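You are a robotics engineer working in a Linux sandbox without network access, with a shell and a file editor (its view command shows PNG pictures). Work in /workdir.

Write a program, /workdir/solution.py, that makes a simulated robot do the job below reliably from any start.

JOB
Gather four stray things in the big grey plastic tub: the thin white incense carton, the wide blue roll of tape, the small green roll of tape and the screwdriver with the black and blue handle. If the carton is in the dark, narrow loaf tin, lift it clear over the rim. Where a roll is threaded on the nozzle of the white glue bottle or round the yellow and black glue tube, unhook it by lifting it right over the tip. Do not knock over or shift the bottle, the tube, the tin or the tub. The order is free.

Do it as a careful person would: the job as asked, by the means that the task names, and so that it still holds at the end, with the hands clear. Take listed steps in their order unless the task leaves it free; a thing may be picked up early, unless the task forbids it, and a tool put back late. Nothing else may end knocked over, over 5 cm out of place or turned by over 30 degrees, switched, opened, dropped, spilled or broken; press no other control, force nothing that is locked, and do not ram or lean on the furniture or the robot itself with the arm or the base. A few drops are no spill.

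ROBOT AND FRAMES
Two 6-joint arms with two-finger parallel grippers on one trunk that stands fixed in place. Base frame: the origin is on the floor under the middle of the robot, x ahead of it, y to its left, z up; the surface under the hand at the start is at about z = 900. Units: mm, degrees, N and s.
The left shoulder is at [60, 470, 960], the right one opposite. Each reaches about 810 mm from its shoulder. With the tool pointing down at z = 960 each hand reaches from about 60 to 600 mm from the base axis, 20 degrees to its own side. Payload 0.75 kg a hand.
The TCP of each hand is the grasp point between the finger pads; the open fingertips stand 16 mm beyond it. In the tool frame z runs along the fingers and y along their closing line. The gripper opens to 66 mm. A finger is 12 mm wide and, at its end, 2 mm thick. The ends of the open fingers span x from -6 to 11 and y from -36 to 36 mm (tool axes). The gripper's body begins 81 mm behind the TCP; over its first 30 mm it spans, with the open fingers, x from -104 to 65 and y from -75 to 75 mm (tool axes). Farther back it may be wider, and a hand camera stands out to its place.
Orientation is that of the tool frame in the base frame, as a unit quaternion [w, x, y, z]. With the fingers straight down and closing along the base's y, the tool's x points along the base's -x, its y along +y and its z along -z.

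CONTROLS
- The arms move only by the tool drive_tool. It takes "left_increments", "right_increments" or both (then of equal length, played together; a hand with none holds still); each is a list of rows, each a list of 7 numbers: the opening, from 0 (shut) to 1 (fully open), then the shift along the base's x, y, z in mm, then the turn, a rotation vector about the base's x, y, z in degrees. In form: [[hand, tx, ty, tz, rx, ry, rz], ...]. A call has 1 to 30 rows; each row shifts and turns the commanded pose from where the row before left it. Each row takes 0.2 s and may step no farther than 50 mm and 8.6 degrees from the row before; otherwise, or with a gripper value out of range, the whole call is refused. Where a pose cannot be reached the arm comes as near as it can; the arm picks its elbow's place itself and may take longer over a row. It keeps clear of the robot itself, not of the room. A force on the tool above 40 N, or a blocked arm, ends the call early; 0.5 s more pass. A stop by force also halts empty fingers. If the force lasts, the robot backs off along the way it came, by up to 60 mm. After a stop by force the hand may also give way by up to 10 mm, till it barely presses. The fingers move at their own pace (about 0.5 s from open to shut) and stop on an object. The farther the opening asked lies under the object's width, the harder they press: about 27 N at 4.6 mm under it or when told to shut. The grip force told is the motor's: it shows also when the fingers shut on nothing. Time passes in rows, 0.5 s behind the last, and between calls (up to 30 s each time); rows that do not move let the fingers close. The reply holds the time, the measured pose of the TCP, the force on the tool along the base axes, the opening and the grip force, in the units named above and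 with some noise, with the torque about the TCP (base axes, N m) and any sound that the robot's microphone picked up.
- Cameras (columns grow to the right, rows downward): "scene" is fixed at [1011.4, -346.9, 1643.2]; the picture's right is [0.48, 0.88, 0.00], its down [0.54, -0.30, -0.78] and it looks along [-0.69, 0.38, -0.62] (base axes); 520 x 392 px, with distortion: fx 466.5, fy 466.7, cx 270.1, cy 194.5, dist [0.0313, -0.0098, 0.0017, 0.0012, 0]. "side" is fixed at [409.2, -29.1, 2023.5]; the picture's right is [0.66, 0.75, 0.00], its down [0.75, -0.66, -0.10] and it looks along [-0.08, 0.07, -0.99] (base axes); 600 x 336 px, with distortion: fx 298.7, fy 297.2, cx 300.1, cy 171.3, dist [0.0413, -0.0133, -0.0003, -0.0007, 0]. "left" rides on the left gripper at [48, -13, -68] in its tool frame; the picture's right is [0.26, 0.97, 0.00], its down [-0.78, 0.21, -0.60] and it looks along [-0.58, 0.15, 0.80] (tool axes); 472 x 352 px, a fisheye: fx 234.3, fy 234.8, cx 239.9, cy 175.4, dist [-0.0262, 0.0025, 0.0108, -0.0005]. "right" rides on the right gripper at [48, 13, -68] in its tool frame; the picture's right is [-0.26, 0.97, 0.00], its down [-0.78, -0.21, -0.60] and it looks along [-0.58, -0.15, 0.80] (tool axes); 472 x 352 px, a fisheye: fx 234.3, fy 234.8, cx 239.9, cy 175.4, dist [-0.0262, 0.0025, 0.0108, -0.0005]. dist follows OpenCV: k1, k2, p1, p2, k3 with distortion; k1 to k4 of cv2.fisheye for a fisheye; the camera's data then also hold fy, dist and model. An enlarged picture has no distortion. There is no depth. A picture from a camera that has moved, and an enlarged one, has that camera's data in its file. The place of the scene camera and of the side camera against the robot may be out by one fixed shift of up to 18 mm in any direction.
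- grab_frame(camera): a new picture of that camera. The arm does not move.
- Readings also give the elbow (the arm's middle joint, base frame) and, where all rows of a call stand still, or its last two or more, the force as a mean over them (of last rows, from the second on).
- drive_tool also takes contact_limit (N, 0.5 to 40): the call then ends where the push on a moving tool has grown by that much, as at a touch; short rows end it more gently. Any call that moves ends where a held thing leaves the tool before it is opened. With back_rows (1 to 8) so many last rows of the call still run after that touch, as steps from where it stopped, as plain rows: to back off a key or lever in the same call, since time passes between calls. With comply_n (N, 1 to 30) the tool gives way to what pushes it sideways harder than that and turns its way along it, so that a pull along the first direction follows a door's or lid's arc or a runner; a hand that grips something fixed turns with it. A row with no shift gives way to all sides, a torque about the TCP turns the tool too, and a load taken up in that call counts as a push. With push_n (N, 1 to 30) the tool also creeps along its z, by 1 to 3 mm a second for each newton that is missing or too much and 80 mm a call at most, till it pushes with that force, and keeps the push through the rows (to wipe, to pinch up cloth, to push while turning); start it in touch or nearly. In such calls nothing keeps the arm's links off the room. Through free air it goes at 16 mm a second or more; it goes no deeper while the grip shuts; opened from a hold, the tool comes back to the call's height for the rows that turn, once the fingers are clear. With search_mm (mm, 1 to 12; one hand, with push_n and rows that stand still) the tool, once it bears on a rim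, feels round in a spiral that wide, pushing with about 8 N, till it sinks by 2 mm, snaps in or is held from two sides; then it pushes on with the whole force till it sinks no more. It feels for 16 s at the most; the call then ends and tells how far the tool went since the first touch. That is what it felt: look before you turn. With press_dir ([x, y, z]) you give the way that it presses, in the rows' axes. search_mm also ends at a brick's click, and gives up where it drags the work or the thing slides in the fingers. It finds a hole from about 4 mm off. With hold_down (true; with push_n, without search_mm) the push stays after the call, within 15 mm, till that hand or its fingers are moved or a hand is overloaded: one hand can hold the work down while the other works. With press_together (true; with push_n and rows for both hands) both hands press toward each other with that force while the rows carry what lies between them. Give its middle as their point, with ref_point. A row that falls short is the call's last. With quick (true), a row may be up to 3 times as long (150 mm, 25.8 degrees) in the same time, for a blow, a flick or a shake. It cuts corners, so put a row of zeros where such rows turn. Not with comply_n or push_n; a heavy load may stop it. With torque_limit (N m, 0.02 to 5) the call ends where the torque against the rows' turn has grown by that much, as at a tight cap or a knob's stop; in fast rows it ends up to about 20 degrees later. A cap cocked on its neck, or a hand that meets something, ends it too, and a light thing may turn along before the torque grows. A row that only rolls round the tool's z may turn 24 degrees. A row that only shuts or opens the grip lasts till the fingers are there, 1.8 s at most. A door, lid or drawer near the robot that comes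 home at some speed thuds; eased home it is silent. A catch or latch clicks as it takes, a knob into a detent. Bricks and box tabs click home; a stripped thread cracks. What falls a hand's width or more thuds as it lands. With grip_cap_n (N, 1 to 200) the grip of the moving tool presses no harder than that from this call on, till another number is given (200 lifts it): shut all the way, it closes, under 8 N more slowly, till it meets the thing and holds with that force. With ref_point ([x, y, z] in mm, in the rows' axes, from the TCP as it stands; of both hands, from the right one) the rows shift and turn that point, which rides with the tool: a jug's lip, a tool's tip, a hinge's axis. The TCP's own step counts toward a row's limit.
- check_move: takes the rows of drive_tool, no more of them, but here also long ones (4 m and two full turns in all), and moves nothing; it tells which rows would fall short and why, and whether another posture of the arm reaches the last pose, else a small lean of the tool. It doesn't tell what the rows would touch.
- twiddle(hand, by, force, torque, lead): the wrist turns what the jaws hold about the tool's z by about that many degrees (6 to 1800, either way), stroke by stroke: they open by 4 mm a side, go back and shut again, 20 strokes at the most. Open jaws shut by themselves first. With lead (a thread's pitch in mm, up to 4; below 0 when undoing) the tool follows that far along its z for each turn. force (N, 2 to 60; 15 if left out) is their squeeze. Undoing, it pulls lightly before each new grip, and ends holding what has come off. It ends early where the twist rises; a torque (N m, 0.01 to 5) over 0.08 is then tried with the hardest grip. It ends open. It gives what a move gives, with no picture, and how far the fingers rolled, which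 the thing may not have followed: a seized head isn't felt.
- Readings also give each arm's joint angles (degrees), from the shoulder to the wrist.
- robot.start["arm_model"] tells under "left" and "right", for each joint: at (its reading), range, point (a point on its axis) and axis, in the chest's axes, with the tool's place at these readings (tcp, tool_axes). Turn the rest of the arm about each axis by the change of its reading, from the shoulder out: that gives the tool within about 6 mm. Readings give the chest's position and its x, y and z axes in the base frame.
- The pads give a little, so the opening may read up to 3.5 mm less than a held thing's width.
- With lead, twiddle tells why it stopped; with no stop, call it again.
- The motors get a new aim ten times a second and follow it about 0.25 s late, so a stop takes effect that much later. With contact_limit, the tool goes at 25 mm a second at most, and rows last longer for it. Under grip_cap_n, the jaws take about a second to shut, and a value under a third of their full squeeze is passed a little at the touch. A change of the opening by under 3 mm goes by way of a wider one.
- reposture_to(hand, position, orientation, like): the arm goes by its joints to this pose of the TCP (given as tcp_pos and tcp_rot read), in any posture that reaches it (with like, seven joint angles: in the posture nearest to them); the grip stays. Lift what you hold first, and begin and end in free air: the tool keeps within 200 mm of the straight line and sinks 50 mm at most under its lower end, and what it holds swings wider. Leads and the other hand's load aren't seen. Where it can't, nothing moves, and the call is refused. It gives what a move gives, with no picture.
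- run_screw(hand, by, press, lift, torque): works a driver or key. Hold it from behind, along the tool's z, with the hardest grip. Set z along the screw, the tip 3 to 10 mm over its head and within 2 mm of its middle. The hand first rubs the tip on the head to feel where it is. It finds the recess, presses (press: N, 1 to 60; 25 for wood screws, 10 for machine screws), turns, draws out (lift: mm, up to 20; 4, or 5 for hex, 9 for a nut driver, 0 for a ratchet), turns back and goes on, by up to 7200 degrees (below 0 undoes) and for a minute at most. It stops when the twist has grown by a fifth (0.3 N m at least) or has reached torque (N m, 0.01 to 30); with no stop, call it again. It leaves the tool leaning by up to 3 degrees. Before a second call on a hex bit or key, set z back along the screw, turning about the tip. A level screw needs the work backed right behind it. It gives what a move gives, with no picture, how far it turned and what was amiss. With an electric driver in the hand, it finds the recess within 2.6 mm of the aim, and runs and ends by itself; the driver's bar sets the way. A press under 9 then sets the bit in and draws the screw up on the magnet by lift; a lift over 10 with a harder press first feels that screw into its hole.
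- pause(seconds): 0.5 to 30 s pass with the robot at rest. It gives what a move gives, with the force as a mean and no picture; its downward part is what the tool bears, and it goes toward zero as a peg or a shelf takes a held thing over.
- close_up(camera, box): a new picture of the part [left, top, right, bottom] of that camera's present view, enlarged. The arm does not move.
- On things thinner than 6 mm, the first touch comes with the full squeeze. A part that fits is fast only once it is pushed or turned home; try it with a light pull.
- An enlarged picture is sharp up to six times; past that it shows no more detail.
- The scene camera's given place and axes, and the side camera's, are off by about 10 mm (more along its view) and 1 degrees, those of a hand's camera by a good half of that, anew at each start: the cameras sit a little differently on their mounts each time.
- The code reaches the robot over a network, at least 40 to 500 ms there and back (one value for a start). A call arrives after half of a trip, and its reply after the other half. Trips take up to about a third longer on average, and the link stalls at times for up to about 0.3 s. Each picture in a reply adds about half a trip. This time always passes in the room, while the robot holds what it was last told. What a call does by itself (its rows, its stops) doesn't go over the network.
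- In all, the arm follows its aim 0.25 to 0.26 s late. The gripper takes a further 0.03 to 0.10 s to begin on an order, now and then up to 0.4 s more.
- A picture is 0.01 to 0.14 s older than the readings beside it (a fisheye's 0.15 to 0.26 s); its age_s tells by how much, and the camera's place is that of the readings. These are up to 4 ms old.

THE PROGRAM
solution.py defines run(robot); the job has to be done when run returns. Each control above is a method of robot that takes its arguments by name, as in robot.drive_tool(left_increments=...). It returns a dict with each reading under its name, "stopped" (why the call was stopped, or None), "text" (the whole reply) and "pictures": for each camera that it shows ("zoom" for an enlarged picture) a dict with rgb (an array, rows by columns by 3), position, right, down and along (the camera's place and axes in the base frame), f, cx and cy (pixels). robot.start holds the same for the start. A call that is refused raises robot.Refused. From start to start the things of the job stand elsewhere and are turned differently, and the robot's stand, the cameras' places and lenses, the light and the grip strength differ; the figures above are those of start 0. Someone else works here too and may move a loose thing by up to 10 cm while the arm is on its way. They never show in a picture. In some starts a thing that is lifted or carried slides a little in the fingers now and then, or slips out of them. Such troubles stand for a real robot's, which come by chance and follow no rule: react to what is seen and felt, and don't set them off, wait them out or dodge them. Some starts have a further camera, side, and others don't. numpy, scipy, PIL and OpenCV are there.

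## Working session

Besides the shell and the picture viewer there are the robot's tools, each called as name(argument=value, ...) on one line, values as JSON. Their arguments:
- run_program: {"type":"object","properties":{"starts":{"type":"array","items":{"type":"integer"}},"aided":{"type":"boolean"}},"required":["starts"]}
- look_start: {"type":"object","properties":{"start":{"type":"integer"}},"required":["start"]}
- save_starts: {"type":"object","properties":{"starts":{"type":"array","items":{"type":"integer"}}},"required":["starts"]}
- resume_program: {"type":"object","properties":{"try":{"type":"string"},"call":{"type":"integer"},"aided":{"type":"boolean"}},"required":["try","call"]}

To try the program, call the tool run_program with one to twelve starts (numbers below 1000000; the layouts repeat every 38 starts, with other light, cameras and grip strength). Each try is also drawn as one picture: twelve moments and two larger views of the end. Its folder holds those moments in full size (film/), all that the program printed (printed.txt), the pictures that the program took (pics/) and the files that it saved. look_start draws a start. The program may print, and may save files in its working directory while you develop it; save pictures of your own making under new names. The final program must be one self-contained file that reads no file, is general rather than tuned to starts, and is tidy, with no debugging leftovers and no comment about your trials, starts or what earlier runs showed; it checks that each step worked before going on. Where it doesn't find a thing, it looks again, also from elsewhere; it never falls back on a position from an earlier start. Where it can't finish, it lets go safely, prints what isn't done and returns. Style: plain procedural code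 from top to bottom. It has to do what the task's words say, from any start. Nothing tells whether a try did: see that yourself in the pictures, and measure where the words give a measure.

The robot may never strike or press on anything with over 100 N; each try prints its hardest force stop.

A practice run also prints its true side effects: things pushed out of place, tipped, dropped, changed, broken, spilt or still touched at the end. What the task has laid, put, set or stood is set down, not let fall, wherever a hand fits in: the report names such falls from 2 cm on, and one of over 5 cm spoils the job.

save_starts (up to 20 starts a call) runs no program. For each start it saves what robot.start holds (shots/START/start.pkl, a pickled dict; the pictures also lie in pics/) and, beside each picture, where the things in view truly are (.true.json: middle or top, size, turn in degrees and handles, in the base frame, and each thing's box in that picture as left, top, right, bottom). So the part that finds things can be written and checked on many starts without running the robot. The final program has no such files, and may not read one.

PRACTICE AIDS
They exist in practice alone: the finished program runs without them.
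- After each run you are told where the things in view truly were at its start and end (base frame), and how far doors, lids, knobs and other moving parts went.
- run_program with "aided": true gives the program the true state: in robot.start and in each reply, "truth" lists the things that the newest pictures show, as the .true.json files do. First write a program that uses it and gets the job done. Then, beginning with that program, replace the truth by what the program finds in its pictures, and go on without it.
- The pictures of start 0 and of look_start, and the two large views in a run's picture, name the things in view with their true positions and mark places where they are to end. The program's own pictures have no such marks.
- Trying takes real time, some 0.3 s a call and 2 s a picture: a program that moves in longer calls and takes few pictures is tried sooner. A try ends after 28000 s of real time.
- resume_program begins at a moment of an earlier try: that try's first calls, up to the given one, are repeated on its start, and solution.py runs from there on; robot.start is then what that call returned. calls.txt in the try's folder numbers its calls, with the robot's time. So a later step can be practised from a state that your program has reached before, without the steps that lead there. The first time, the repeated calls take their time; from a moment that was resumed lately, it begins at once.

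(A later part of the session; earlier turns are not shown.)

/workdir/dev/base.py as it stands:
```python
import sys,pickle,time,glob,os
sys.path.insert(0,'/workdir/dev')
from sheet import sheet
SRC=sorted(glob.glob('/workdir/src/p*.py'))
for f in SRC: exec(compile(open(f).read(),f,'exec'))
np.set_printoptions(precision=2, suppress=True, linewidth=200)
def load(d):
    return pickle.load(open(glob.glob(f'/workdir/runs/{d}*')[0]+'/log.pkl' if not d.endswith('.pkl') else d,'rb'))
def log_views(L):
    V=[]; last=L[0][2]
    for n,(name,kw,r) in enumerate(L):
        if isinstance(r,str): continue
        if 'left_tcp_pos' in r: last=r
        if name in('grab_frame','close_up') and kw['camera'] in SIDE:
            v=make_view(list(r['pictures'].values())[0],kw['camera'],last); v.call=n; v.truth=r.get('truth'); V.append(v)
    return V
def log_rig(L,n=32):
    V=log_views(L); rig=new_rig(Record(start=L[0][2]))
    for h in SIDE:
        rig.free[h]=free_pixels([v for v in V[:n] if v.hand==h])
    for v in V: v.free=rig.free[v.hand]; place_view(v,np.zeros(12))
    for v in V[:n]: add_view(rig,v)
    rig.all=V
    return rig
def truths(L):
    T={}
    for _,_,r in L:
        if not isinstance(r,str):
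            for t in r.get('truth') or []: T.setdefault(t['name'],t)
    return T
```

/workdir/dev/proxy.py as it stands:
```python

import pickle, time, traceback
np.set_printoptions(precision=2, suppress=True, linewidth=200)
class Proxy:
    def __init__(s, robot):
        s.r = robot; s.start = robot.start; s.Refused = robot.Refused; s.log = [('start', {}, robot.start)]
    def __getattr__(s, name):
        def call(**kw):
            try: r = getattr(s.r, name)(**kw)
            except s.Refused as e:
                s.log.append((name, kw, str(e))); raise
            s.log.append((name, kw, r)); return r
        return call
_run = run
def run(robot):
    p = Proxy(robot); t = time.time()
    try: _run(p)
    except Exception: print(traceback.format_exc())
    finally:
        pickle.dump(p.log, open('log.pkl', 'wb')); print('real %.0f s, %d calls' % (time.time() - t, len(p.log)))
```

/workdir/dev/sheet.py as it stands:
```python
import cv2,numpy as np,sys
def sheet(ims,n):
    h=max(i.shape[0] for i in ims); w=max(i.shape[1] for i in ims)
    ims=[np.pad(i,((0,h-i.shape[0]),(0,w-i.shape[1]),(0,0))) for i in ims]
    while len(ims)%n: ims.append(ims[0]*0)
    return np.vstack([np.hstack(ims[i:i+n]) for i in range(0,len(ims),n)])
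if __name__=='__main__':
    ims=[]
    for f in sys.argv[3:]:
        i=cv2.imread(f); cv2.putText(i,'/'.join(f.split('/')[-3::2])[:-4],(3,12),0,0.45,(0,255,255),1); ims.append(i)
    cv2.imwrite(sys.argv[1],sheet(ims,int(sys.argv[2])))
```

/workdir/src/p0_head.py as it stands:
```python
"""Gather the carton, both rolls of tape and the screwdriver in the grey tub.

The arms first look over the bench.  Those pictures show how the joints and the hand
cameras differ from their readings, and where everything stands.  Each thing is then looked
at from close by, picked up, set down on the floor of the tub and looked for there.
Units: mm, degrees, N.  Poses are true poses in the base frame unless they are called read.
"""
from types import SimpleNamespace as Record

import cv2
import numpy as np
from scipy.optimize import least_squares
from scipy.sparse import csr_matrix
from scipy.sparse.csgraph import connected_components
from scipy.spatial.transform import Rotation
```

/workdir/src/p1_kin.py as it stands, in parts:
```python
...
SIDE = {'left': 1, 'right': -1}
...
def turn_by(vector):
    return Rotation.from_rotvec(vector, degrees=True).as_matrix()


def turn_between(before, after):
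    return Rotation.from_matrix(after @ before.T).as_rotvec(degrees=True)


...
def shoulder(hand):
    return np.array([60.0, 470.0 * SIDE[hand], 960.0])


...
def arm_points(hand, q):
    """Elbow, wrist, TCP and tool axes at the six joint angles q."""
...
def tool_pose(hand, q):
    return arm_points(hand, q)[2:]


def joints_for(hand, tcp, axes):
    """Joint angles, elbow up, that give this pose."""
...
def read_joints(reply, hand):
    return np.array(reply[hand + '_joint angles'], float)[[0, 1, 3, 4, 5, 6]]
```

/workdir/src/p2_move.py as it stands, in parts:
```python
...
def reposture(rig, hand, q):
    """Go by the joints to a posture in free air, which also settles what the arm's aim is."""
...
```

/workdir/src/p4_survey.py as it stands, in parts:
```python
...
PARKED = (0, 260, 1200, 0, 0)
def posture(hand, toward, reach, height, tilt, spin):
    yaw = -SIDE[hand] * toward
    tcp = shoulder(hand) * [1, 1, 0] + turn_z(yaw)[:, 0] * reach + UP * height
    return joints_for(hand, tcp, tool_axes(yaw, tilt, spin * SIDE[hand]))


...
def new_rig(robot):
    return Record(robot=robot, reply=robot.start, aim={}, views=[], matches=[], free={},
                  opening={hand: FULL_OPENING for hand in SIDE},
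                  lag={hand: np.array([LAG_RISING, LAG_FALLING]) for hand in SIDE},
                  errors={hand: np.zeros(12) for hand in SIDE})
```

View /workdir/view/a.png

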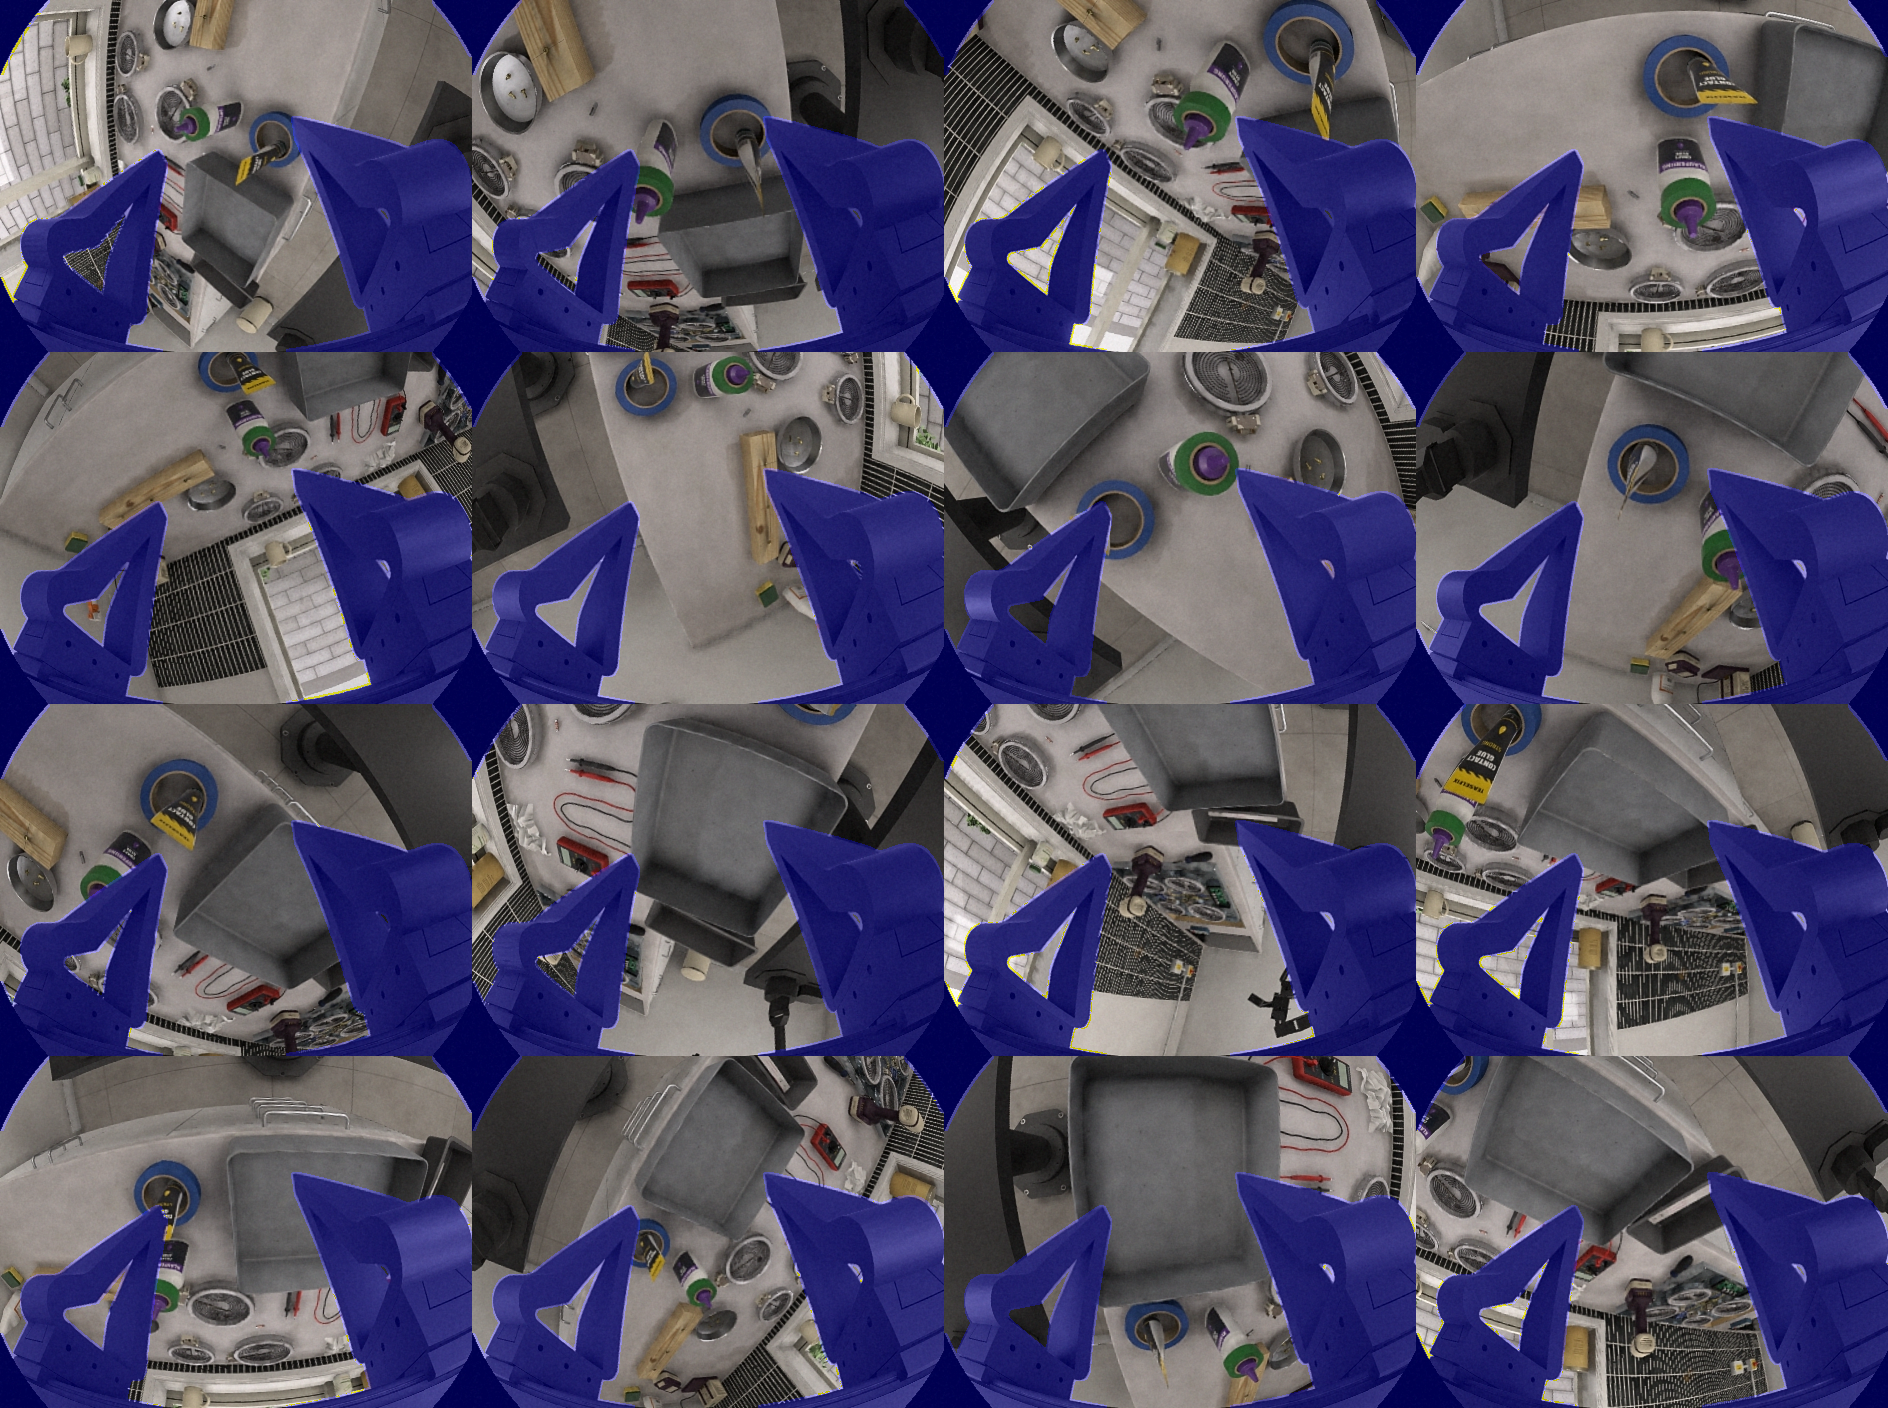

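```bash
cd /workdir && cat > dev/t_lag.py <<'E'
exec(open('/workdir/dev/base.py').read())
def lag_data(L):
    cmd={}; out={h:[] for h in SIDE}; last=L[0][2]
    for name,kw,r in L:
        if isinstance(r,str): continue
        if name=='reposture_to':
            w,x,y,z=kw['orientation']; cmd[kw['hand']]=[np.array(kw['position']),Rotation.from_quat([x,y,z,w]).as_matrix()]
            h=kw['hand']; a=joints_for(h,*cmd[h]); q=read_joints(r,h); out[h].append((q,q-a,q-read_joints(last,h),r['time'],1))
        if name=='drive_tool':
            for h in SIDE:
                if h+'_increments' in kw:
                    for row in kw[h+'_increments']: cmd[h]=[cmd[h][0]+row[1:4],turn_by(row[4:])@cmd[h][1]]
                    a=joints_for(h,*cmd[h]); q=read_joints(r,h); out[h].append((q,q-a,q-read_joints(last,h),r['time'],0))
        if 'left_tcp_pos' in r: last=r
    return out
if __name__=='__main__':
  for d in sys.argv[1:]:
    D=lag_data(load(d))
    for h in SIDE:
        print(d,h)
        for q,l,dq,t,k in D[h]: print(' '.join('%6.1f'%x for x in q),' | ',' '.join('%s%5.2f'%('^' if s>.25 else 'v' if s<-.25 else ' ',x) for x,s in zip(l,dq)),'R'*k)
E
python3 dev/t_lag.py 007_start11 007_start2 | head -90
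```

```text
007_start11 left
   0.3  -13.0   77.3   -0.2  116.2    0.2  |    0.30 ^-0.20 v 1.03  -0.20 ^-0.33   0.20 R
  -5.2  -30.0   86.4    0.4   87.8 -120.2  |  v-0.05 v 0.87 ^ 0.01 ^ 0.20 v 0.17 v 0.05 
   0.0   12.8   57.0   -0.3  111.6  -89.8  |  ^-0.35 ^-0.08 v 0.92 v-0.10 ^-0.14 ^-0.25 
   5.2  -13.3   93.6    0.5   64.4  -59.9  |  ^-0.15 v 1.66 ^-0.27 ^ 0.00 v 0.76 ^-0.15 
  10.0    4.8   69.1   -0.4  106.5   -0.5  |  ^-0.15 ^ 0.27 v 0.47 v-0.00 ^ 0.06 ^-0.65 
  10.1  -23.7   70.4    0.5  102.4   20.4  |   -0.05 v 1.02 ^ 0.10 ^ 0.10 v 0.53 ^-0.25 
   4.9   -6.8   56.7   -0.5  105.8   90.2  |  v 0.05 ^ 0.23 v 0.46 v-0.00 ^-0.09 ^-0.05 
  14.9   -2.9   82.0    0.4   70.9  129.5  |  ^-0.35 ^-0.16 ^ 0.86 ^-0.00 v-0.16 ^-0.55 
  25.0   21.1   45.3   -0.2  118.8   80.2  |  ^-0.35 ^ 0.11 v 1.28 v 0.20 ^-0.59 v 0.15 
  25.4    5.1   63.8    0.2  115.6  -29.8  |  ^ 0.05 v 1.78 ^ 0.18 ^ 0.00 v 0.09 v 0.35 
  30.4   21.3   40.3   -0.4  103.4  -90.3  |  ^ 0.05 ^-0.45 v 2.15 v-0.20 v-0.70 v 0.05 
  39.8   12.2   34.0    0.2  103.5  -44.9  |  ^-0.15 v 2.32 v-0.73 ^ 0.00   0.91 ^-0.35 
  44.8  -24.5  104.7   -0.3   69.7  -15.2  |  ^-0.35 v 1.31 ^ 0.12 v 0.10 v 0.22 ^-0.55 
  40.3    5.2   62.7   -0.2  112.8   30.3  |  v 0.25 ^ 0.18 v 0.73  -0.20 ^-0.30 ^-0.25 
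  50.3    2.9   43.1    0.1  108.3   90.5  |  ^ 0.25 v 1.63 v 0.15 ^ 0.10 v 0.62 ^ 0.25 
  44.7   20.4   49.2   -0.4   86.0  119.6  |  v 0.25 ^ 0.88 ^-1.01 v-0.00 v 0.58 ^-0.15 
  54.8   18.0   40.9   -0.1  106.5   -0.3  |  ^-0.25 v 1.77 v 1.42 ^-0.10 ^-0.49 v 0.05 
   0.5  -13.1   75.0    0.0  117.1    0.8  |  v 0.55 v 1.47 ^-0.60  -0.10 ^ 0.08 ^ 0.35 
 -16.3    1.0   74.8    3.0   84.7   -2.8  |  v-0.02 ^ 0.17 v 0.38 ^-0.10 v 0.66 v-0.05 
 -15.5   -1.8   96.3    3.1   65.1   -2.5  |  ^-0.09 v 1.51 ^-0.06   0.00 v 0.57 ^-0.34 
 -15.6    0.1  102.5    2.7   57.5   -2.4  |    0.34 ^ 0.03 ^ 0.00 v 0.00 v 0.40   0.26 
 -15.6    0.3  103.8    2.7   56.1   -2.4  |    0.34   0.12 ^-0.09  -0.40 v 0.70   0.26 
 -15.7    0.3  102.8    2.7   57.0   -2.4  |    0.24   2.14 v 0.29  -0.40 ^ 0.27   0.56 
 -15.8   -0.6  102.0    2.9   58.3   -3.0  |    0.14 v 1.95 v 0.61  -0.20 ^-0.03 v 0.27 
 -15.6   -1.6   96.5    2.9   64.8   -2.4  |    0.06 v 1.65 v 1.12  -0.20 ^-0.43 ^ 0.07 
007_start11 right
   0.2  -11.2   76.1    0.0  116.7    0.3  |  v 0.20 v 1.60 ^-0.17   0.00 v 0.17 v 0.30 R
  -4.9  -29.9   86.8   -0.4   87.5 -119.8  |  v 0.25 v 0.97 ^ 0.41 v-0.20 v-0.13 v 0.45 
  -0.1   13.2   56.2    0.0  111.9  -90.2  |  ^-0.15 ^ 0.42 v 0.52 ^-0.20 ^-0.14 ^-0.25 
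   5.1  -13.8   94.3    0.1   64.2  -60.1  |  ^-0.05 v 1.66 ^ 0.03  -0.10 v 0.56 ^-0.35 
   9.9    4.5   69.3   -0.3  106.3    0.2  |  ^-0.15 ^-0.03 v 0.97 v-0.10 ^-0.34 ^-0.15 
   9.8  -23.0   70.0    0.6  102.5   19.6  |   -0.35 v 1.42 ^ 0.20 ^ 0.40 v 0.23 ^-0.55 
   4.9   -7.7   57.1   -0.2  105.9   90.1  |  v 0.05 ^-0.27 v 0.96 v 0.00 ^-0.29 ^-0.45 
  15.2   -2.3   80.2    0.2   72.0  130.5  |  ^-0.05 ^-0.06 ^-0.44 ^-0.20 v 0.74 ^ 0.05 
  24.8   21.0   45.8    0.1  118.4   79.7  |  ^-0.25 ^ 0.11 v 0.48   0.10 ^-0.09 v 0.25 
  25.3    5.0   64.8    0.0  114.9  -29.8  |  ^ 0.05 v 1.68 ^ 0.38   0.00 v-0.11 v 0.45 
  30.1   21.9   38.8   -0.1  104.4  -90.4  |  ^-0.15 ^ 0.05 v 0.85  -0.10 v 0.10 v 0.05 
  39.9   11.5   36.5    0.5  101.9  -44.7  |  ^-0.25 v 2.12 v 0.47 ^ 0.10 v 0.11 ^-0.15 
  45.2  -23.7  103.0    0.0   70.5  -15.0  |  ^-0.05 v 1.91 ^-0.38 v 0.00 v 0.22 ^-0.15 
  39.9    4.7   62.7    0.0  113.2   29.7  |  v 0.15 ^ 0.28 v 0.23   0.00 ^ 0.10 ^-0.45 
  50.1    2.8   43.7   -0.1  107.6   90.4  |  ^-0.05 v 1.63 v 0.25  -0.10 v 0.32 ^-0.05 
  44.9   19.8   50.5    0.3   86.0  120.0  |  v 0.15 ^ 0.28 ^ 0.39 ^-0.10 v 0.28 ^-0.05 
  55.1   19.2   38.3    0.0  107.5   -0.1  |  ^-0.05 v 2.37 v 0.22 v 0.00 ^ 0.21 v 0.35 
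   0.5  -13.6   76.8   -0.1  116.0    0.7  |  v 0.75 v 1.57 ^-0.00  -0.10 ^-0.32 ^ 0.55 
 -14.6    0.6   74.9   -1.9   85.3    1.8  |  v 0.85 ^-0.22 v 1.22 v-0.29 v 0.23 ^ 0.59 
 -15.4   -1.1   96.0   -1.1   65.6    0.3  |  v 0.15 v-0.11 ^ 0.62 ^-0.19 v 0.00 v 0.34 
 -15.6    0.2  101.7   -1.0   58.7    0.7  |   -0.35 ^ 0.11 ^ 0.03   0.31 v 0.40 ^-0.52 
 -14.6    0.3  103.7   -1.7   56.4    1.4  |  ^-0.25   0.12 ^-0.02 v 0.22 v 0.37 ^-0.17 
 -14.5    0.2  103.3   -1.5   57.4    0.9  |    0.24   2.04 v 1.00  -0.08 ^-0.30 v 0.17 
 -14.5   -0.3  101.6   -1.6   59.3    1.4  |    0.24 v 1.93 v 1.06   0.22 ^-0.24 ^ 0.01 
 -14.7   -1.0   95.2   -1.6   66.3    0.9  |    0.04 v 2.14 v 0.41   0.22 ^ 0.23 v 0.01 
007_start2 left
   0.1  -13.0   77.4    0.0  116.2    0.2  |    0.10 ^-0.20 v 1.13   0.00 ^-0.33   0.20 R
  -4.8  -30.0   86.4   -0.2   87.9 -120.1  |  v 0.35 v 0.87 ^ 0.01  -0.20 v 0.27 v 0.15 
  -0.2   13.0   56.9    0.1  111.4  -89.8  |  ^-0.15 ^ 0.12 v 0.82 ^-0.10 ^-0.24 ^-0.15 
   4.8  -13.5   93.8   -0.1   64.2  -60.3  |  ^-0.35 v 1.66 ^-0.17   0.10 v 0.46 ^-0.45 
  10.1    4.7   69.3    0.0  106.6    0.2  |  ^-0.25 ^ 0.17 v 0.77  -0.20 ^-0.14 ^-0.25 
   9.8  -23.6   70.1    0.4  102.5   20.2  |  v-0.15 v 1.02 ^ 0.10 ^ 0.20 v 0.43 ^-0.05 
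   5.0   -7.0   57.2   -0.1  105.9   89.8  |  v 0.05 ^ 0.03 v 0.96 v 0.10 ^-0.09 ^-0.25 
  15.0   -2.1   80.5    0.5   71.3  130.2  |  ^-0.25 ^ 0.44 ^-0.14 ^ 0.20 v 0.24 ^-0.05 
  25.1   20.9   45.4    0.0  119.0   79.8  |  ^-0.15 ^ 0.51 v 0.38 v 0.10 ^ 0.01 v 0.25 
  24.8    4.8   64.3   -0.1  115.2  -30.3  |  v-0.05 v 1.88 ^-0.22   0.00 v 0.29 v-0.05 
  29.9   22.1   39.1    0.2  104.2  -89.9  |  ^-0.25 ^ 0.45 v 0.55 ^-0.10 v 0.30 v 0.05 
  40.0   10.9   36.8    0.0  101.9  -45.2  |  ^-0.25 v 1.92 v 0.47   0.10 v 0.31 ^-0.65 
  45.2  -24.0  103.0   -0.1   70.7  -14.4  |  ^-0.05 v 1.41 ^-0.38  -0.00 v 0.62 ^-0.05 
  39.7    5.2   63.2    0.3  112.5   29.7  |  v-0.05 ^ 0.28 v 0.73 ^-0.00 ^-0.20 ^-0.35 
  49.9    2.4   44.4    0.2  107.5   90.0  |  ^-0.45 v 1.23 v 1.45   0.30 v-0.08 ^-0.35 
  45.3   19.6   50.0    0.2   85.9  120.0  |  v 0.15 ^-0.32 ^ 1.09   0.30 v-0.22 ^-0.35 
  54.8   19.3   38.3    0.0  107.7   -0.2  |  ^-0.35 v 1.87 v 0.92   0.10 ^-0.09 v-0.05 
   0.1  -13.3   75.8   -0.1  116.6    0.4  |  v 0.05 v 1.37 ^-0.30  -0.00 ^-0.02 ^-0.15 
 -15.7    1.5   74.3    0.8   85.9   -0.3  |  v 0.01 ^ 0.34 v 0.69 ^-0.16 v 0.23 v-0.27 
 -15.6   -1.2   95.2    0.3   67.0    0.8  |    0.11 v 2.01 ^-0.33 v-0.12 v 0.51 ^ 0.13 
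 -15.6    0.1  102.0    0.7   59.0    0.1  |    0.06 ^ 0.29 ^-0.25 ^-0.12 v 0.31 v-0.09 
 -15.6    0.3  103.5    0.7   57.3    0.1  |    0.07   0.15 ^-0.13  -0.12 v 0.29   0.09 
 -15.7    0.3  102.9    0.8   58.4    0.0  |   -0.03   2.03 v 0.86  -0.02 ^-0.27  -0.01 
 -15.7   -0.2  101.1    0.3   60.3   -0.1  |   -0.03 v 1.92 v 0.79 v-0.08 ^-0.11  -0.11 
 -15.7   -1.0   95.5    0.5   66.7    0.0  |   -0.03 v 1.98 v 0.82  -0.28 ^-0.13  -0.01 
007_start2 right
   0.0  -13.0   77.3   -0.1  116.2   -0.2  |    0.00 ^-0.20 v 1.03  -0.10 ^-0.33  -0.20 R
  -4.7  -29.8   86.4   -0.1   87.9 -120.0  |  v 0.45 v 1.07 ^ 0.01  -0.30 v 0.27 v 0.25 
  -0.3   12.7   57.2    0.1  111.1  -90.1  |  ^-0.15 ^ 0.02 v 1.12  -0.10 ^-0.54 ^-0.35 
   5.1  -13.3   93.6   -0.4   64.5  -59.8  |  ^-0.05 v 1.76 ^-0.07 v-0.20 v 0.46 ^-0.15 
  10.1    4.5   69.2    0.0  106.7    0.0  |  ^ 0.05 ^ 0.07 v 0.77 ^-0.20 ^-0.04 ^-0.15 
  10.3  -23.5   70.1   -0.3  102.1   20.6  |    0.65 v 1.02 ^ 0.10 v-0.50 v 0.13 ^ 0.45 
   5.1   -7.3   57.5    0.0  105.8   89.7  |  v 0.45 ^-0.27 v 1.26 ^-0.20 ^-0.49 ^ 0.15 
  14.8   -2.2   80.3    0.2   71.8  129.9  |  ^-0.05 ^ 0.04 ^-0.04   0.00 v 0.34 ^ 0.05 
  24.9   20.9   45.8   -0.1  118.7   79.4  |  ^-0.15 ^ 0.11 v 0.88 v 0.10 ^-0.19 v-0.05 
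  25.2    5.2   64.1    0.1  115.1  -29.8  |  ^ 0.05 v 1.88 ^ 0.08  -0.10 v-0.01 v 0.15 
  30.1   21.4   39.9   -0.4  104.1  -89.9  |  ^-0.05 ^-0.25 v 1.65 v-0.20 v-0.10 v 0.25 
```

```bash
cd /workdir && python3 - <<'E'
exec(open('/workdir/dev/t_lag.py').read().split("if __name__")[0])
for d in ('007_start11','007_start2'):
    L=load(d); D=lag_data(L)
    rows=[len(list(kw.values())[0]) for n,kw,r in L if n=='drive_tool']
    for h in SIDE:
        print(d,h)
        base=np.array([[-.15,.05,-.1,-.1,-.25,-.25],[.15,1.7,.8,.1,.25,.2]]); dr=np.zeros(6,int)
        for q,l,dq,t,k in D[h]:
            dr=np.where(dq>.25,0,np.where(dq<-.25,1,dr)); m=base[dr,np.arange(6)]
            p1,r1=tool_pose(h,q-m); p0,r0=tool_pose(h,q-l)
            print('%.1f'%t,p1-p0,turn_between(r0,r1))
    print(rows)
print([x for x in L if x[0]=='drive_tool'][3][2]['text'])
E
```

```text
007_start11 left
0.9 [-1.02 -1.72  0.05] [ 0.09 -0.1   0.04]
7.1 [-4.09 -0.51  3.26] [-0.08 -0.81 -0.09]
9.6 [-0.97  2.05  0.32] [0.19 0.1  0.27]
12.3 [-1.29 -0.2   0.43] [-0.13  0.31  0.06]
15.5 [0.29 0.28 0.25] [ 0.13  0.18 -0.37]
17.8 [-4.85 -0.26  1.3 ] [-0.17 -0.17 -0.24]
21.2 [0.48 0.88 0.55] [-0.01 -0.    0.35]
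23.7 [-1.    1.52 -4.35] [ 0.14  0.32 -0.08]
26.9 [ 1.17  0.74 -2.68] [0.   0.22 0.11]
31.2 [-0.24 -1.57 -1.82] [ 0.01  0.22 -0.09]
34.4 [-0.09 -0.71 -2.32] [ 0.21 -0.24 -0.2 ]
36.9 [ 0.1  -0.53  2.57] [-0.17 -0.18 -0.16]
40.2 [-0.33  1.92  0.7 ] [-0.03 -0.25 -0.06]
43.2 [ 0.79 -0.23 -0.44] [ 0.21 -0.18  0.02]
46.1 [-3.78 -0.51  3.28] [-0.51  0.07 -0.1 ]
48.7 [ 1.63 -2.4  -2.25] [0.21 0.14 0.03]
53.6 [ 1.14 -0.26 -3.64] [ 0.39  0.22 -0.04]
57.0 [-1.68 -1.74  3.3 ] [-0.02 -0.4   0.2 ]
118.1 [-0.45  1.16  1.23] [ 0.06  0.12 -0.08]
121.7 [-1.26 -1.17  0.75] [-0.11  0.14 -0.16]
123.9 [-0.09 -3.5  -0.66] [-0.15  0.22 -0.04]
125.1 [-0.92 -2.57 -1.24] [ 0.14  0.62 -0.16]
126.5 [  2.74  -0.77 -12.93] [-0.4   2.11  0.24]
127.9 [ 0.67 -1.14 -0.91] [ 0.18  0.34 -0.29]
129.7 [-0.47 -0.73 -1.51] [0.14 0.14 0.08]
007_start11 right
2.6 [-0.05  0.54  0.78] [ 0.09 -0.25 -0.01]
62.7 [-2.72 -0.35  0.88] [-0.15 -0.59 -0.27]
65.2 [ 1.3  -0.32 -1.26] [-0.09  0.2  -0.04]
68.0 [-1.3   0.57 -1.33] [-0.1   0.39  0.18]
71.1 [-0.18 -0.71 -0.31] [-0.19 -0.03 -0.16]
73.5 [-1.52  0.57 -0.41] [0.19 0.03 0.4 ]
76.8 [-1.55 -1.04  1.03] [-0.14 -0.21  0.02]
79.4 [-1.26  0.11  2.26] [ 0.04  0.06 -0.18]
82.7 [ 0.1  -0.09  1.05] [ 0.2  -0.02 -0.07]
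87.1 [-0.24  1.57 -2.2 ] [ 0.03  0.13 -0.01]
90.2 [ 0.4   0.23 -0.13] [ 0.01 -0.11  0.14]
92.8 [ 2.03  1.62 -1.05] [ 0.18  0.09 -0.04]
95.9 [0.76 1.1  0.81] [ 0.04 -0.1  -0.01]
98.9 [0.55 0.04 1.34] [-0.07 -0.06  0.16]
101.8 [-0.63 -0.79  3.27] [ 0.39 -0.39 -0.22]
104.5 [-0.04 -0.03 -5.23] [-0.47  0.59 -0.18]
109.4 [ 0.54  1.58 -2.68] [-0.47  0.28 -0.1 ]
112.8 [-0.39  1.99  0.09] [-0.15 -0.1  -0.29]
132.3 [-0.51  4.05 -0.6 ] [-0.06  0.12 -0.2 ]
135.9 [-4.7   1.    8.89] [-0.4  -1.28 -0.12]
137.7 [-1.65 -2.12 -1.46] [ 0.39  0.25 -0.34]
139.1 [-0.8  -0.24 -1.18] [ 0.2   0.22 -0.21]
140.5 [  1.75   1.99 -15.79] [0.36 2.12 0.46]
141.9 [ 0.09  3.34 -3.38] [0.33 0.42 0.13]
143.7 [ 1.04  1.58 -1.29] [0.18 0.5  0.35]
[19, 9, 10, 12, 8, 13, 9, 12, 18, 12, 9, 13, 11, 11, 9, 21, 13, 18, 9, 10, 12, 8, 13, 9, 13, 18, 12, 9, 12, 11, 11, 9, 21, 13, 10, 15, 8, 3, 4, 4, 6, 10, 15, 6, 4, 4, 4, 6]
007_start2 left
1.3 [-1.14 -1.44 -0.42] [-0.09  0.    0.16]
7.4 [-4.33 -0.95  3.05] [ 0.17 -0.69 -0.18]
10.6 [ 0.19  0.   -0.61] [0.  0.1 0.1]
14.0 [-0.55  0.8   0.33] [-0.07  0.11  0.  ]
17.8 [ 0.2   0.96 -0.61] [0.13 0.18 0.13]
20.9 [-4.32  1.03  1.49] [-0.37 -0.24  0.26]
25.0 [-0.53  0.63 -0.99] [0.03 0.3  0.1 ]
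28.3 [ 1.3  -0.58 -2.77] [-0.29  0.44  0.21]
32.4 [ 1.01 -0.48 -1.4 ] [0.13 0.27 0.05]
37.5 [ 1.28  1.08 -0.52] [ 0.12  0.06 -0.01]
41.3 [ 1.72 -0.03 -2.04] [ 0.14  0.15 -0.04]
44.8 [ 0.7  -0.51  0.08] [ 0.03 -0.09 -0.38]
48.7 [-1.72  0.46  2.89] [-0.29  0.    0.05]
52.5 [ 1.2   0.23 -1.07] [0.06 0.21 0.06]
56.1 [-0.39  1.41  0.13] [-0.26  0.08 -0.07]
59.5 [-1.9  -0.07 -3.49] [ 0.01  0.48 -0.23]
65.1 [ 0.85  0.37 -2.16] [ 0.32  0.33 -0.15]
69.1 [-2.02  0.13  2.35] [-0.09 -0.3   0.15]
143.8 [ 0.82  1.52 -1.43] [ 0.17  0.21 -0.29]
147.6 [ 0.23  1.09 -1.06] [-0.01  0.35  0.39]
150.2 [ 0.45  0.88 -0.87] [ 0.07  0.17 -0.19]
151.8 [-0.1   0.63 -0.62] [ 0.03  0.12 -0.04]
153.5 [  1.32   1.48 -14.85] [-0.55  1.95 -0.01]
155.1 [-0.65  1.74 -1.77] [ 0.19  0.43 -0.14]
157.2 [-0.61  2.45 -2.35] [ 0.33  0.53 -0.03]
007_start2 right
2.7 [-1.02  0.68  0.05] [ 0.  -0.1  0.1]
75.1 [-3.28  0.97  2.14] [-0.18 -0.49  0.15]
78.6 [ 0.43  0.   -1.37] [ 0.  -0.   0.1]
82.0 [-0.41 -0.29 -1.07] [-0.26  0.28 -0.04]
85.9 [-0.8   0.83  0.04] [-0.13  0.18  0.07]
89.1 [-3.75  0.79  2.06] [ 0.06 -0.6  -0.21]
93.3 [-1.03  1.32 -0.3 ] [ 0.1  -0.09 -0.13]
96.7 [-0.7   0.96 -0.55] [ 0.2   0.21 -0.14]
100.9 [-0.12 -0.06 -0.78] [-0.07  0.19  0.25]
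105.9 [ 0.94  1.08 -1.98] [-0.21  0.01  0.17]
109.7 [-0.42 -0.45 -1.82] [-0.31  0.05 -0.1 ]
113.1 [-0.67  1.4  -1.04] [-0.01  0.19  0.03]
116.9 [-1.8   0.36  1.11] [ 0.2  -0.37 -0.01]
120.6 [-0.65 -0.12 -0.48] [ 0.07  0.06 -0.06]
124.2 [-0.19  0.26 -0.11] [ 0.02 -0.05 -0.06]
127.6 [-1.73  0.84 -4.47] [-0.47  0.59  0.02]
133.3 [-0.43  2.73 -4.25] [-0.44  0.5   0.02]
137.4 [-1.79  0.88  0.92] [-0.   -0.3   0.25]
160.1 [-0.95  0.62 -0.94] [0.14 0.26 0.26]
164.0 [-0.47 -0.37 -0.81] [-0.07  0.54 -0.02]
166.5 [-1.62  1.55 -0.26] [-0.44  0.05  0.44]
168.0 [-1.4   2.43 -1.5 ] [-0.06  0.25  0.28]
169.7 [  0.96   2.25 -15.62] [ 0.93  2.09 -0.19]
171.4 [-1.6   2.   -2.74] [0.25 0.76 0.41]
173.4 [-0.8   0.76 -3.88] [ 0.34  0.61 -0.16]
[19, 9, 10, 12, 8, 13, 9, 13, 18, 12, 9, 12, 11, 11, 9, 21, 13, 19, 9, 10, 12, 8, 13, 9, 13, 18, 12, 9, 12, 11, 11, 9, 21, 13, 10, 15, 8, 3, 4, 4, 6, 10, 15, 8, 3, 4, 4, 6]
time: 17.8
left_tcp_pos: [424.5, 405.1, 1137.1]
left_tcp_rot: [-0.005, 0.085, 0.996, 0.0]
left_force: [-16.1, 4.6, -12.6]
left_mean force: [-15.75, 3.5, -12.83]
left_moment: [0.04, -0.36, -0.01]
left_gripper_width: 66.0
left_grip_force: 0.1
left_joint angles: [10.1, 4.7, 0.0, 69.3, 0.0, 106.6, 0.2]
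left_elbow: [143.0, 455.1, 1253.9]
right_tcp_pos: [320.4, -470.1, 1197.9]
right_tcp_rot: [-0.003, -0.001, 1.0, -0.001]
right_force: [-4.6, 0.2, -3.2]
right_mean force: [-4.4, -0.18, -3.85]
right_moment: [0.02, -0.17, 0.03]
right_gripper_width: 66.0
right_grip_force: 0.0
right_joint angles: [0.1, -12.7, 0.0, 76.7, -0.1, 116.4, -0.2]
right_elbow: [51.8, -470.1, 1266.2]
left joints allow a turn about the tool's z of: [170.0, -170.0]
chest position: [-0.0, 0.0, 959.9]
chest axes: [[1.0, 0.0, 0.0], [0.0, 1.0, 0.0], [0.0, 0.0, 1.0]]
```

```bash
cd /workdir && cat > dev/x2.py <<'E'
def run(robot):
    rig = new_rig(robot); h='right'
    for hand in SIDE: reposture(rig, hand, posture(hand, *PARKED))
    q=posture(h, -15, 450, 1050, 20, 0); reposture(rig,h,q); p,R=tool_pose(h,q); p=p.copy()
    def raw(d,n=1,still=2,tag=''):
        nonlocal p
        d=np.array(d,float)
        r=robot.drive_tool(right_increments=[[1,*(d/n).tolist(),0,0,0]]*n+[[1,0,0,0,0,0,0]]*still); p=p+d
        print(tag,d,n,np.array(r['right_tcp_pos'])-p,read_joints(r,h)-joints_for(h,p,R))
    for i in range(4): raw([0,0,0])
    raw([0,0,0],20); raw([0,0,0],20)
    for i in range(8): raw([0,2,0])
    for i in range(8): raw([0,-2,0])
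    for i in range(4): raw([0,-10,0],20)
    for i in range(4): raw([0,20,0],1)
    for i in range(2): raw([0,0,0])
    for i in range(6): raw([0,0,-10],4)
    for i in range(6): raw([0,0,10],4)
E
cat src/p0_head.py src/p1_kin.py src/p2_move.py src/p3_cam.py src/p4_survey.py dev/x2.py dev/proxy.py > solution.py
```

```text
(no output)
```

run_program(starts=[11], aided=true)

```text
start 11: the program ran to its end; ended at 87 s after 47 calls; force stops 0; side effects: none; picture: runs/008_start11/film.png
truly, at the start (base frame, mm): incense box middle [461.0, 147.0, 911.0], turned 80.0 degrees; scrap tub middle [480.0, -100.0, 945.0], turned -90.0 degrees; insulating tape middle [555.0, -371.0, 1030.0], turned -94.0 degrees; masking tape middle [440.0, -357.0, 912.0], turned -90.0 degrees; bit screwdriver middle [672.0, 353.0, 914.0], turned 108.0 degrees; contact glue tube middle [430.0, -340.0, 975.0], turned -90.0 degrees; glue bottle middle [555.0, -371.0, 987.0], turned -94.0 degrees; loaf tin middle [445.0, 150.0, 935.0], turned 170.0 degrees; 13 amp fuse middle [627.0, -212.0, 903.0], turned -10.0 degrees
truly, at the end (base frame, mm): incense box middle [461.0, 147.0, 911.0], turned 80.0 degrees; scrap tub middle [480.0, -100.0, 945.0], turned -90.0 degrees; insulating tape middle [555.0, -371.0, 1030.0], turned -94.0 degrees; masking tape middle [440.0, -357.0, 912.0], turned -90.0 degrees; bit screwdriver middle [672.0, 353.0, 914.0], turned 108.0 degrees; contact glue tube middle [430.0, -340.0, 975.0], turned -90.0 degrees; glue bottle middle [555.0, -371.0, 987.0], turned -94.0 degrees; loaf tin middle [445.0, 150.0, 935.0], turned 170.0 degrees; flat bit middle [647.0, -453.0, 903.0], turned -50.0 degrees; support batten middle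 [655.0, -680.0, 922.0], turned -90.0 degrees; parts dish middle [785.0, -550.0, 918.0], turned -90.0 degrees; scorched heating element middle [731.0, -315.0, 914.0], turned -120.0 degrees; 13 amp fuse middle [627.0, -212.0, 903.0], turned -10.0 degrees; spare battery release button middle [721.0, -882.0, 955.0], turned to -0.0 degrees (shut 0.0, open 14.0)
truly, parts that move: spare battery release button turns from 0 (shut) to 14 (open) degrees: -0 at the start, -0 to -0 on the way, -0 at the end
5  0.37 -0.51]
 [0. 2. 0.] 1 [ 0.43 -1.43 -7.7 ] [-0.35  0.99 -0.1   0.36  0.29 -0.43]
 [0. 2. 0.] 1 [ 0.63 -1.33 -8.  ] [-0.24  1.07 -0.1   0.37  0.31 -0.45]
 [ 0. -2.  0.] 1 [ 0.53  0.67 -8.2 ] [ 0.05  0.99  0.    0.26  0.29 -0.13]
 [ 0. -2.  0.] 1 [ 0.23  1.07 -8.  ] [ 0.05  0.9   0.11  0.15  0.27 -0.11]
 [ 0. -2.  0.] 1 [-0.47  0.87 -8.  ] [ 0.04  0.82  0.23  0.04  0.25 -0.19]
 [ 0. -2.  0.] 1 [-0.77  1.37 -8.1 ] [ 0.13  0.72  0.34  0.03  0.23 -0.07]
 [ 0. -2.  0.] 1 [-1.27  1.27 -8.  ] [ 0.13  0.63  0.46  0.03  0.21 -0.05]
 [ 0. -2.  0.] 1 [-2.07  0.37 -7.9 ] [-0.08  0.54  0.58  0.12  0.18 -0.23]
 [ 0. -2.  0.] 1 [-2.17  0.77 -7.7 ] [ 0.01  0.44  0.7   0.01  0.16 -0.12]
 [ 0. -2.  0.] 1 [-1.97  2.07 -7.1 ] [ 0.2   0.34  0.62  0.    0.13 -0.  ]
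 [  0. -10.   0.] 20 [-2.27  1.47 -5.8 ] [ 0.14  0.12  0.69  0.06  0.08 -0.04]
 [  0. -10.   0.] 20 [-2.97  1.27 -5.7 ] [-0.04  0.06  0.82  0.04  0.1  -0.2 ]
 [  0. -10.   0.] 20 [-1.77  1.97 -6.1 ] [ 0.16  0.24  0.62  0.02  0.18 -0.09]
 [  0. -10.   0.] 20 [-1.87  2.17 -6.1 ] [ 0.13  0.18  0.78  0.02 -0.07 -0.01]
 [ 0. 20.  0.] 1 [  0.53  -1.33 -13.1 ] [-0.24  1.46  0.22  0.34  0.2  -0.4 ]
 [ 0. 20.  0.] 1 [  1.63  -3.03 -18.7 ] [-0.5   2.34  0.02  0.4   0.23 -0.7 ]
 [ 0. 20.  0.] 1 [  2.83  -2.23 -18.5 ] [-0.34  2.34 -0.01  0.39  0.14 -0.5 ]
 [ 0. 20.  0.] 1 [  3.33  -0.53 -19.5 ] [-0.04  2.54  0.02  0.21  0.03 -0.27]
 [0. 0. 0.] 1 [  3.13  -0.43 -19.5 ] [-0.04  2.44  0.02  0.21  0.03 -0.27]
 [0. 0. 0.] 1 [  3.03  -0.33 -19.5 ] [-0.04  2.44  0.12  0.21  0.03 -0.27]
 [  0.   0. -10.] 4 [  1.33   0.27 -16.2 ] [-0.04  2.08 -0.01  0.25  0.51 -0.35]
 [  0.   0. -10.] 4 [  1.03   0.27 -14.2 ] [-0.04  1.87 -0.07  0.28  0.38 -0.23]
 [  0.   0. -10.] 4 [  1.03   0.67 -10.7 ] [-0.04  1.5  -0.25  0.32  0.63 -0.32]
 [  0.   0. -10.] 4 [ 0.33  0.77 -8.6 ] [-0.04  1.17 -0.17  0.27  0.49 -0.4 ]
 [  0.   0. -10.] 4 [ 0.13  0.17 -4.7 ] [-0.14  0.78 -0.33  0.31  0.63 -0.49]
 [  0.   0. -10.] 4 [-0.17 -0.03 -1.4 ] [-0.14  0.33 -0.32  0.37  0.47 -0.59]
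 [ 0.  0. 10.] 4 [-2.17  0.47 -9.5 ] [-0.14  0.78  0.47  0.31  0.13 -0.39]
 [ 0.  0. 10.] 4 [ -1.67   0.07 -11.8 ] [-0.14  1.17  0.43  0.27  0.19 -0.3 ]
 [ 0.  0. 10.] 4 [ -1.57  -0.23 -16.3 ] [-0.14  1.5   0.75  0.22 -0.07 -0.22]
 [ 0.  0. 10.] 4 [ -1.57   0.07 -18.9 ] [-0.14  1.77  0.93  0.18 -0.12 -0.13]
 [ 0.  0. 10.] 4 [ -0.77  -0.23 -19.9 ] [-0.14  1.88  0.89  0.15 -0.09 -0.25]
 [ 0.  0. 10.] 4 [  0.03  -0.83 -20.4 ] [-0.14  2.04  0.82  0.11 -0.17 -0.37]
real 104 s, 48 calls
```

```bash
cd /workdir && head -16 runs/008_start11/printed.txt
```

```text
 [0. 0. 0.] 1 [-0.97  0.97 -0.5 ] [ 0.1   0.04 -0.08  0.    0.53 -0.1 ]
 [0. 0. 0.] 1 [-1.07  0.97 -1.  ] [ 0.1   0.14 -0.08  0.    0.43 -0.1 ]
 [0. 0. 0.] 1 [-1.17  0.97 -1.4 ] [ 0.1   0.14  0.02  0.    0.43 -0.1 ]
 [0. 0. 0.] 1 [-1.07  0.77 -1.7 ] [-0.    0.14  0.02  0.    0.43 -0.1 ]
 [0. 0. 0.] 20 [-1.17  0.57 -3.1 ] [-0.    0.24  0.12  0.1   0.43 -0.1 ]
 [0. 0. 0.] 20 [-1.17  0.47 -3.9 ] [-0.    0.24  0.22  0.1   0.33 -0.1 ]
 [0. 2. 0.] 1 [-1.07 -1.03 -4.1 ] [-0.19  0.44  0.1   0.21  0.36 -0.42]
 [0. 2. 0.] 1 [-0.47 -1.23 -4.5 ] [-0.28  0.54 -0.02  0.32  0.38 -0.43]
 [0. 2. 0.] 1 [-0.37 -0.73 -5.3 ] [-0.17  0.63  0.06  0.23  0.31 -0.35]
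 [0. 2. 0.] 1 [-0.07 -1.63 -6.1 ] [-0.37  0.72  0.04  0.33  0.33 -0.47]
 [0. 2. 0.] 1 [-0.07 -1.73 -6.8 ] [-0.36  0.82  0.03  0.34  0.35 -0.49]
 [0. 2. 0.] 1 [ 0.13 -1.73 -6.9 ] [-0.35  0.9  -0.09  0.35  0.37 -0.51]
 [0. 2. 0.] 1 [ 0.43 -1.43 -7.7 ] [-0.35  0.99 -0.1   0.36  0.29 -0.43]
 [0. 2. 0.] 1 [ 0.63 -1.33 -8.  ] [-0.24  1.07 -0.1   0.37  0.31 -0.45]
 [ 0. -2.  0.] 1 [ 0.53  0.67 -8.2 ] [ 0.05  0.99  0.    0.26  0.29 -0.13]
 [ 0. -2.  0.] 1 [ 0.23  1.07 -8.  ] [ 0.05  0.9   0.11  0.15  0.27 -0.11]
```

```bash
cd /workdir && python3 - <<'E'
exec(open('/workdir/dev/t_lag.py').read().split("if __name__")[0])
A=[]
for d in ('007_start11','007_start2'):
    D=lag_data(load(d))
    for h in SIDE:
        for q,l,dq,t,k in D[h]:
            e,w,p,R=arm_points(h,q); r=lambda x:np.hypot(*(x-shoulder(h))[:2])*np.sign((x-shoulder(h))[0])
            A.append([*l,*dq,r(e),r(w),r(p)])
A=np.array(A); re,rw,rt=A[:,12:].T
for j in range(6):
    for sg in (1,-1):
        k=A[:,6+j]*sg>.5
        X=np.stack([np.ones(len(A))]+({1:[re,rw,rt],2:[rw-re,rt-rw],4:[rt-rw]}.get(j,[])),1)
        c=np.linalg.lstsq(X[k],A[k,j],rcond=None)[0]; print(j,sg,k.sum(),'%.2f'%c[0],c[1:]*1000,'sd %.2f res %.2f'%(A[k,j].std(),(A[k,j]-X[k]@c).std()))
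E
```

```text
0 1 42 -0.14 [] sd 0.16 res 0.16
0 -1 26 0.23 [] sd 0.23 res 0.23
1 1 44 -0.68 [-0.86  2.38 -0.11] sd 0.26 res 0.25
1 -1 45 0.66 [1.18 1.96 0.91] sd 0.45 res 0.35
2 1 45 0.37 [-1.42  0.56] sd 0.36 res 0.36
2 -1 53 0.06 [ 2.86 -0.11] sd 0.43 res 0.43
3 1 12 0.05 [] sd 0.16 res 0.16
3 -1 10 -0.02 [] sd 0.20 res 0.20
4 1 43 -0.20 [1.16] sd 0.21 res 0.20
4 -1 56 0.11 [2.03] sd 0.28 res 0.27
5 1 53 -0.14 [] sd 0.27 res 0.27
5 -1 27 0.15 [] sd 0.19 res 0.19
```

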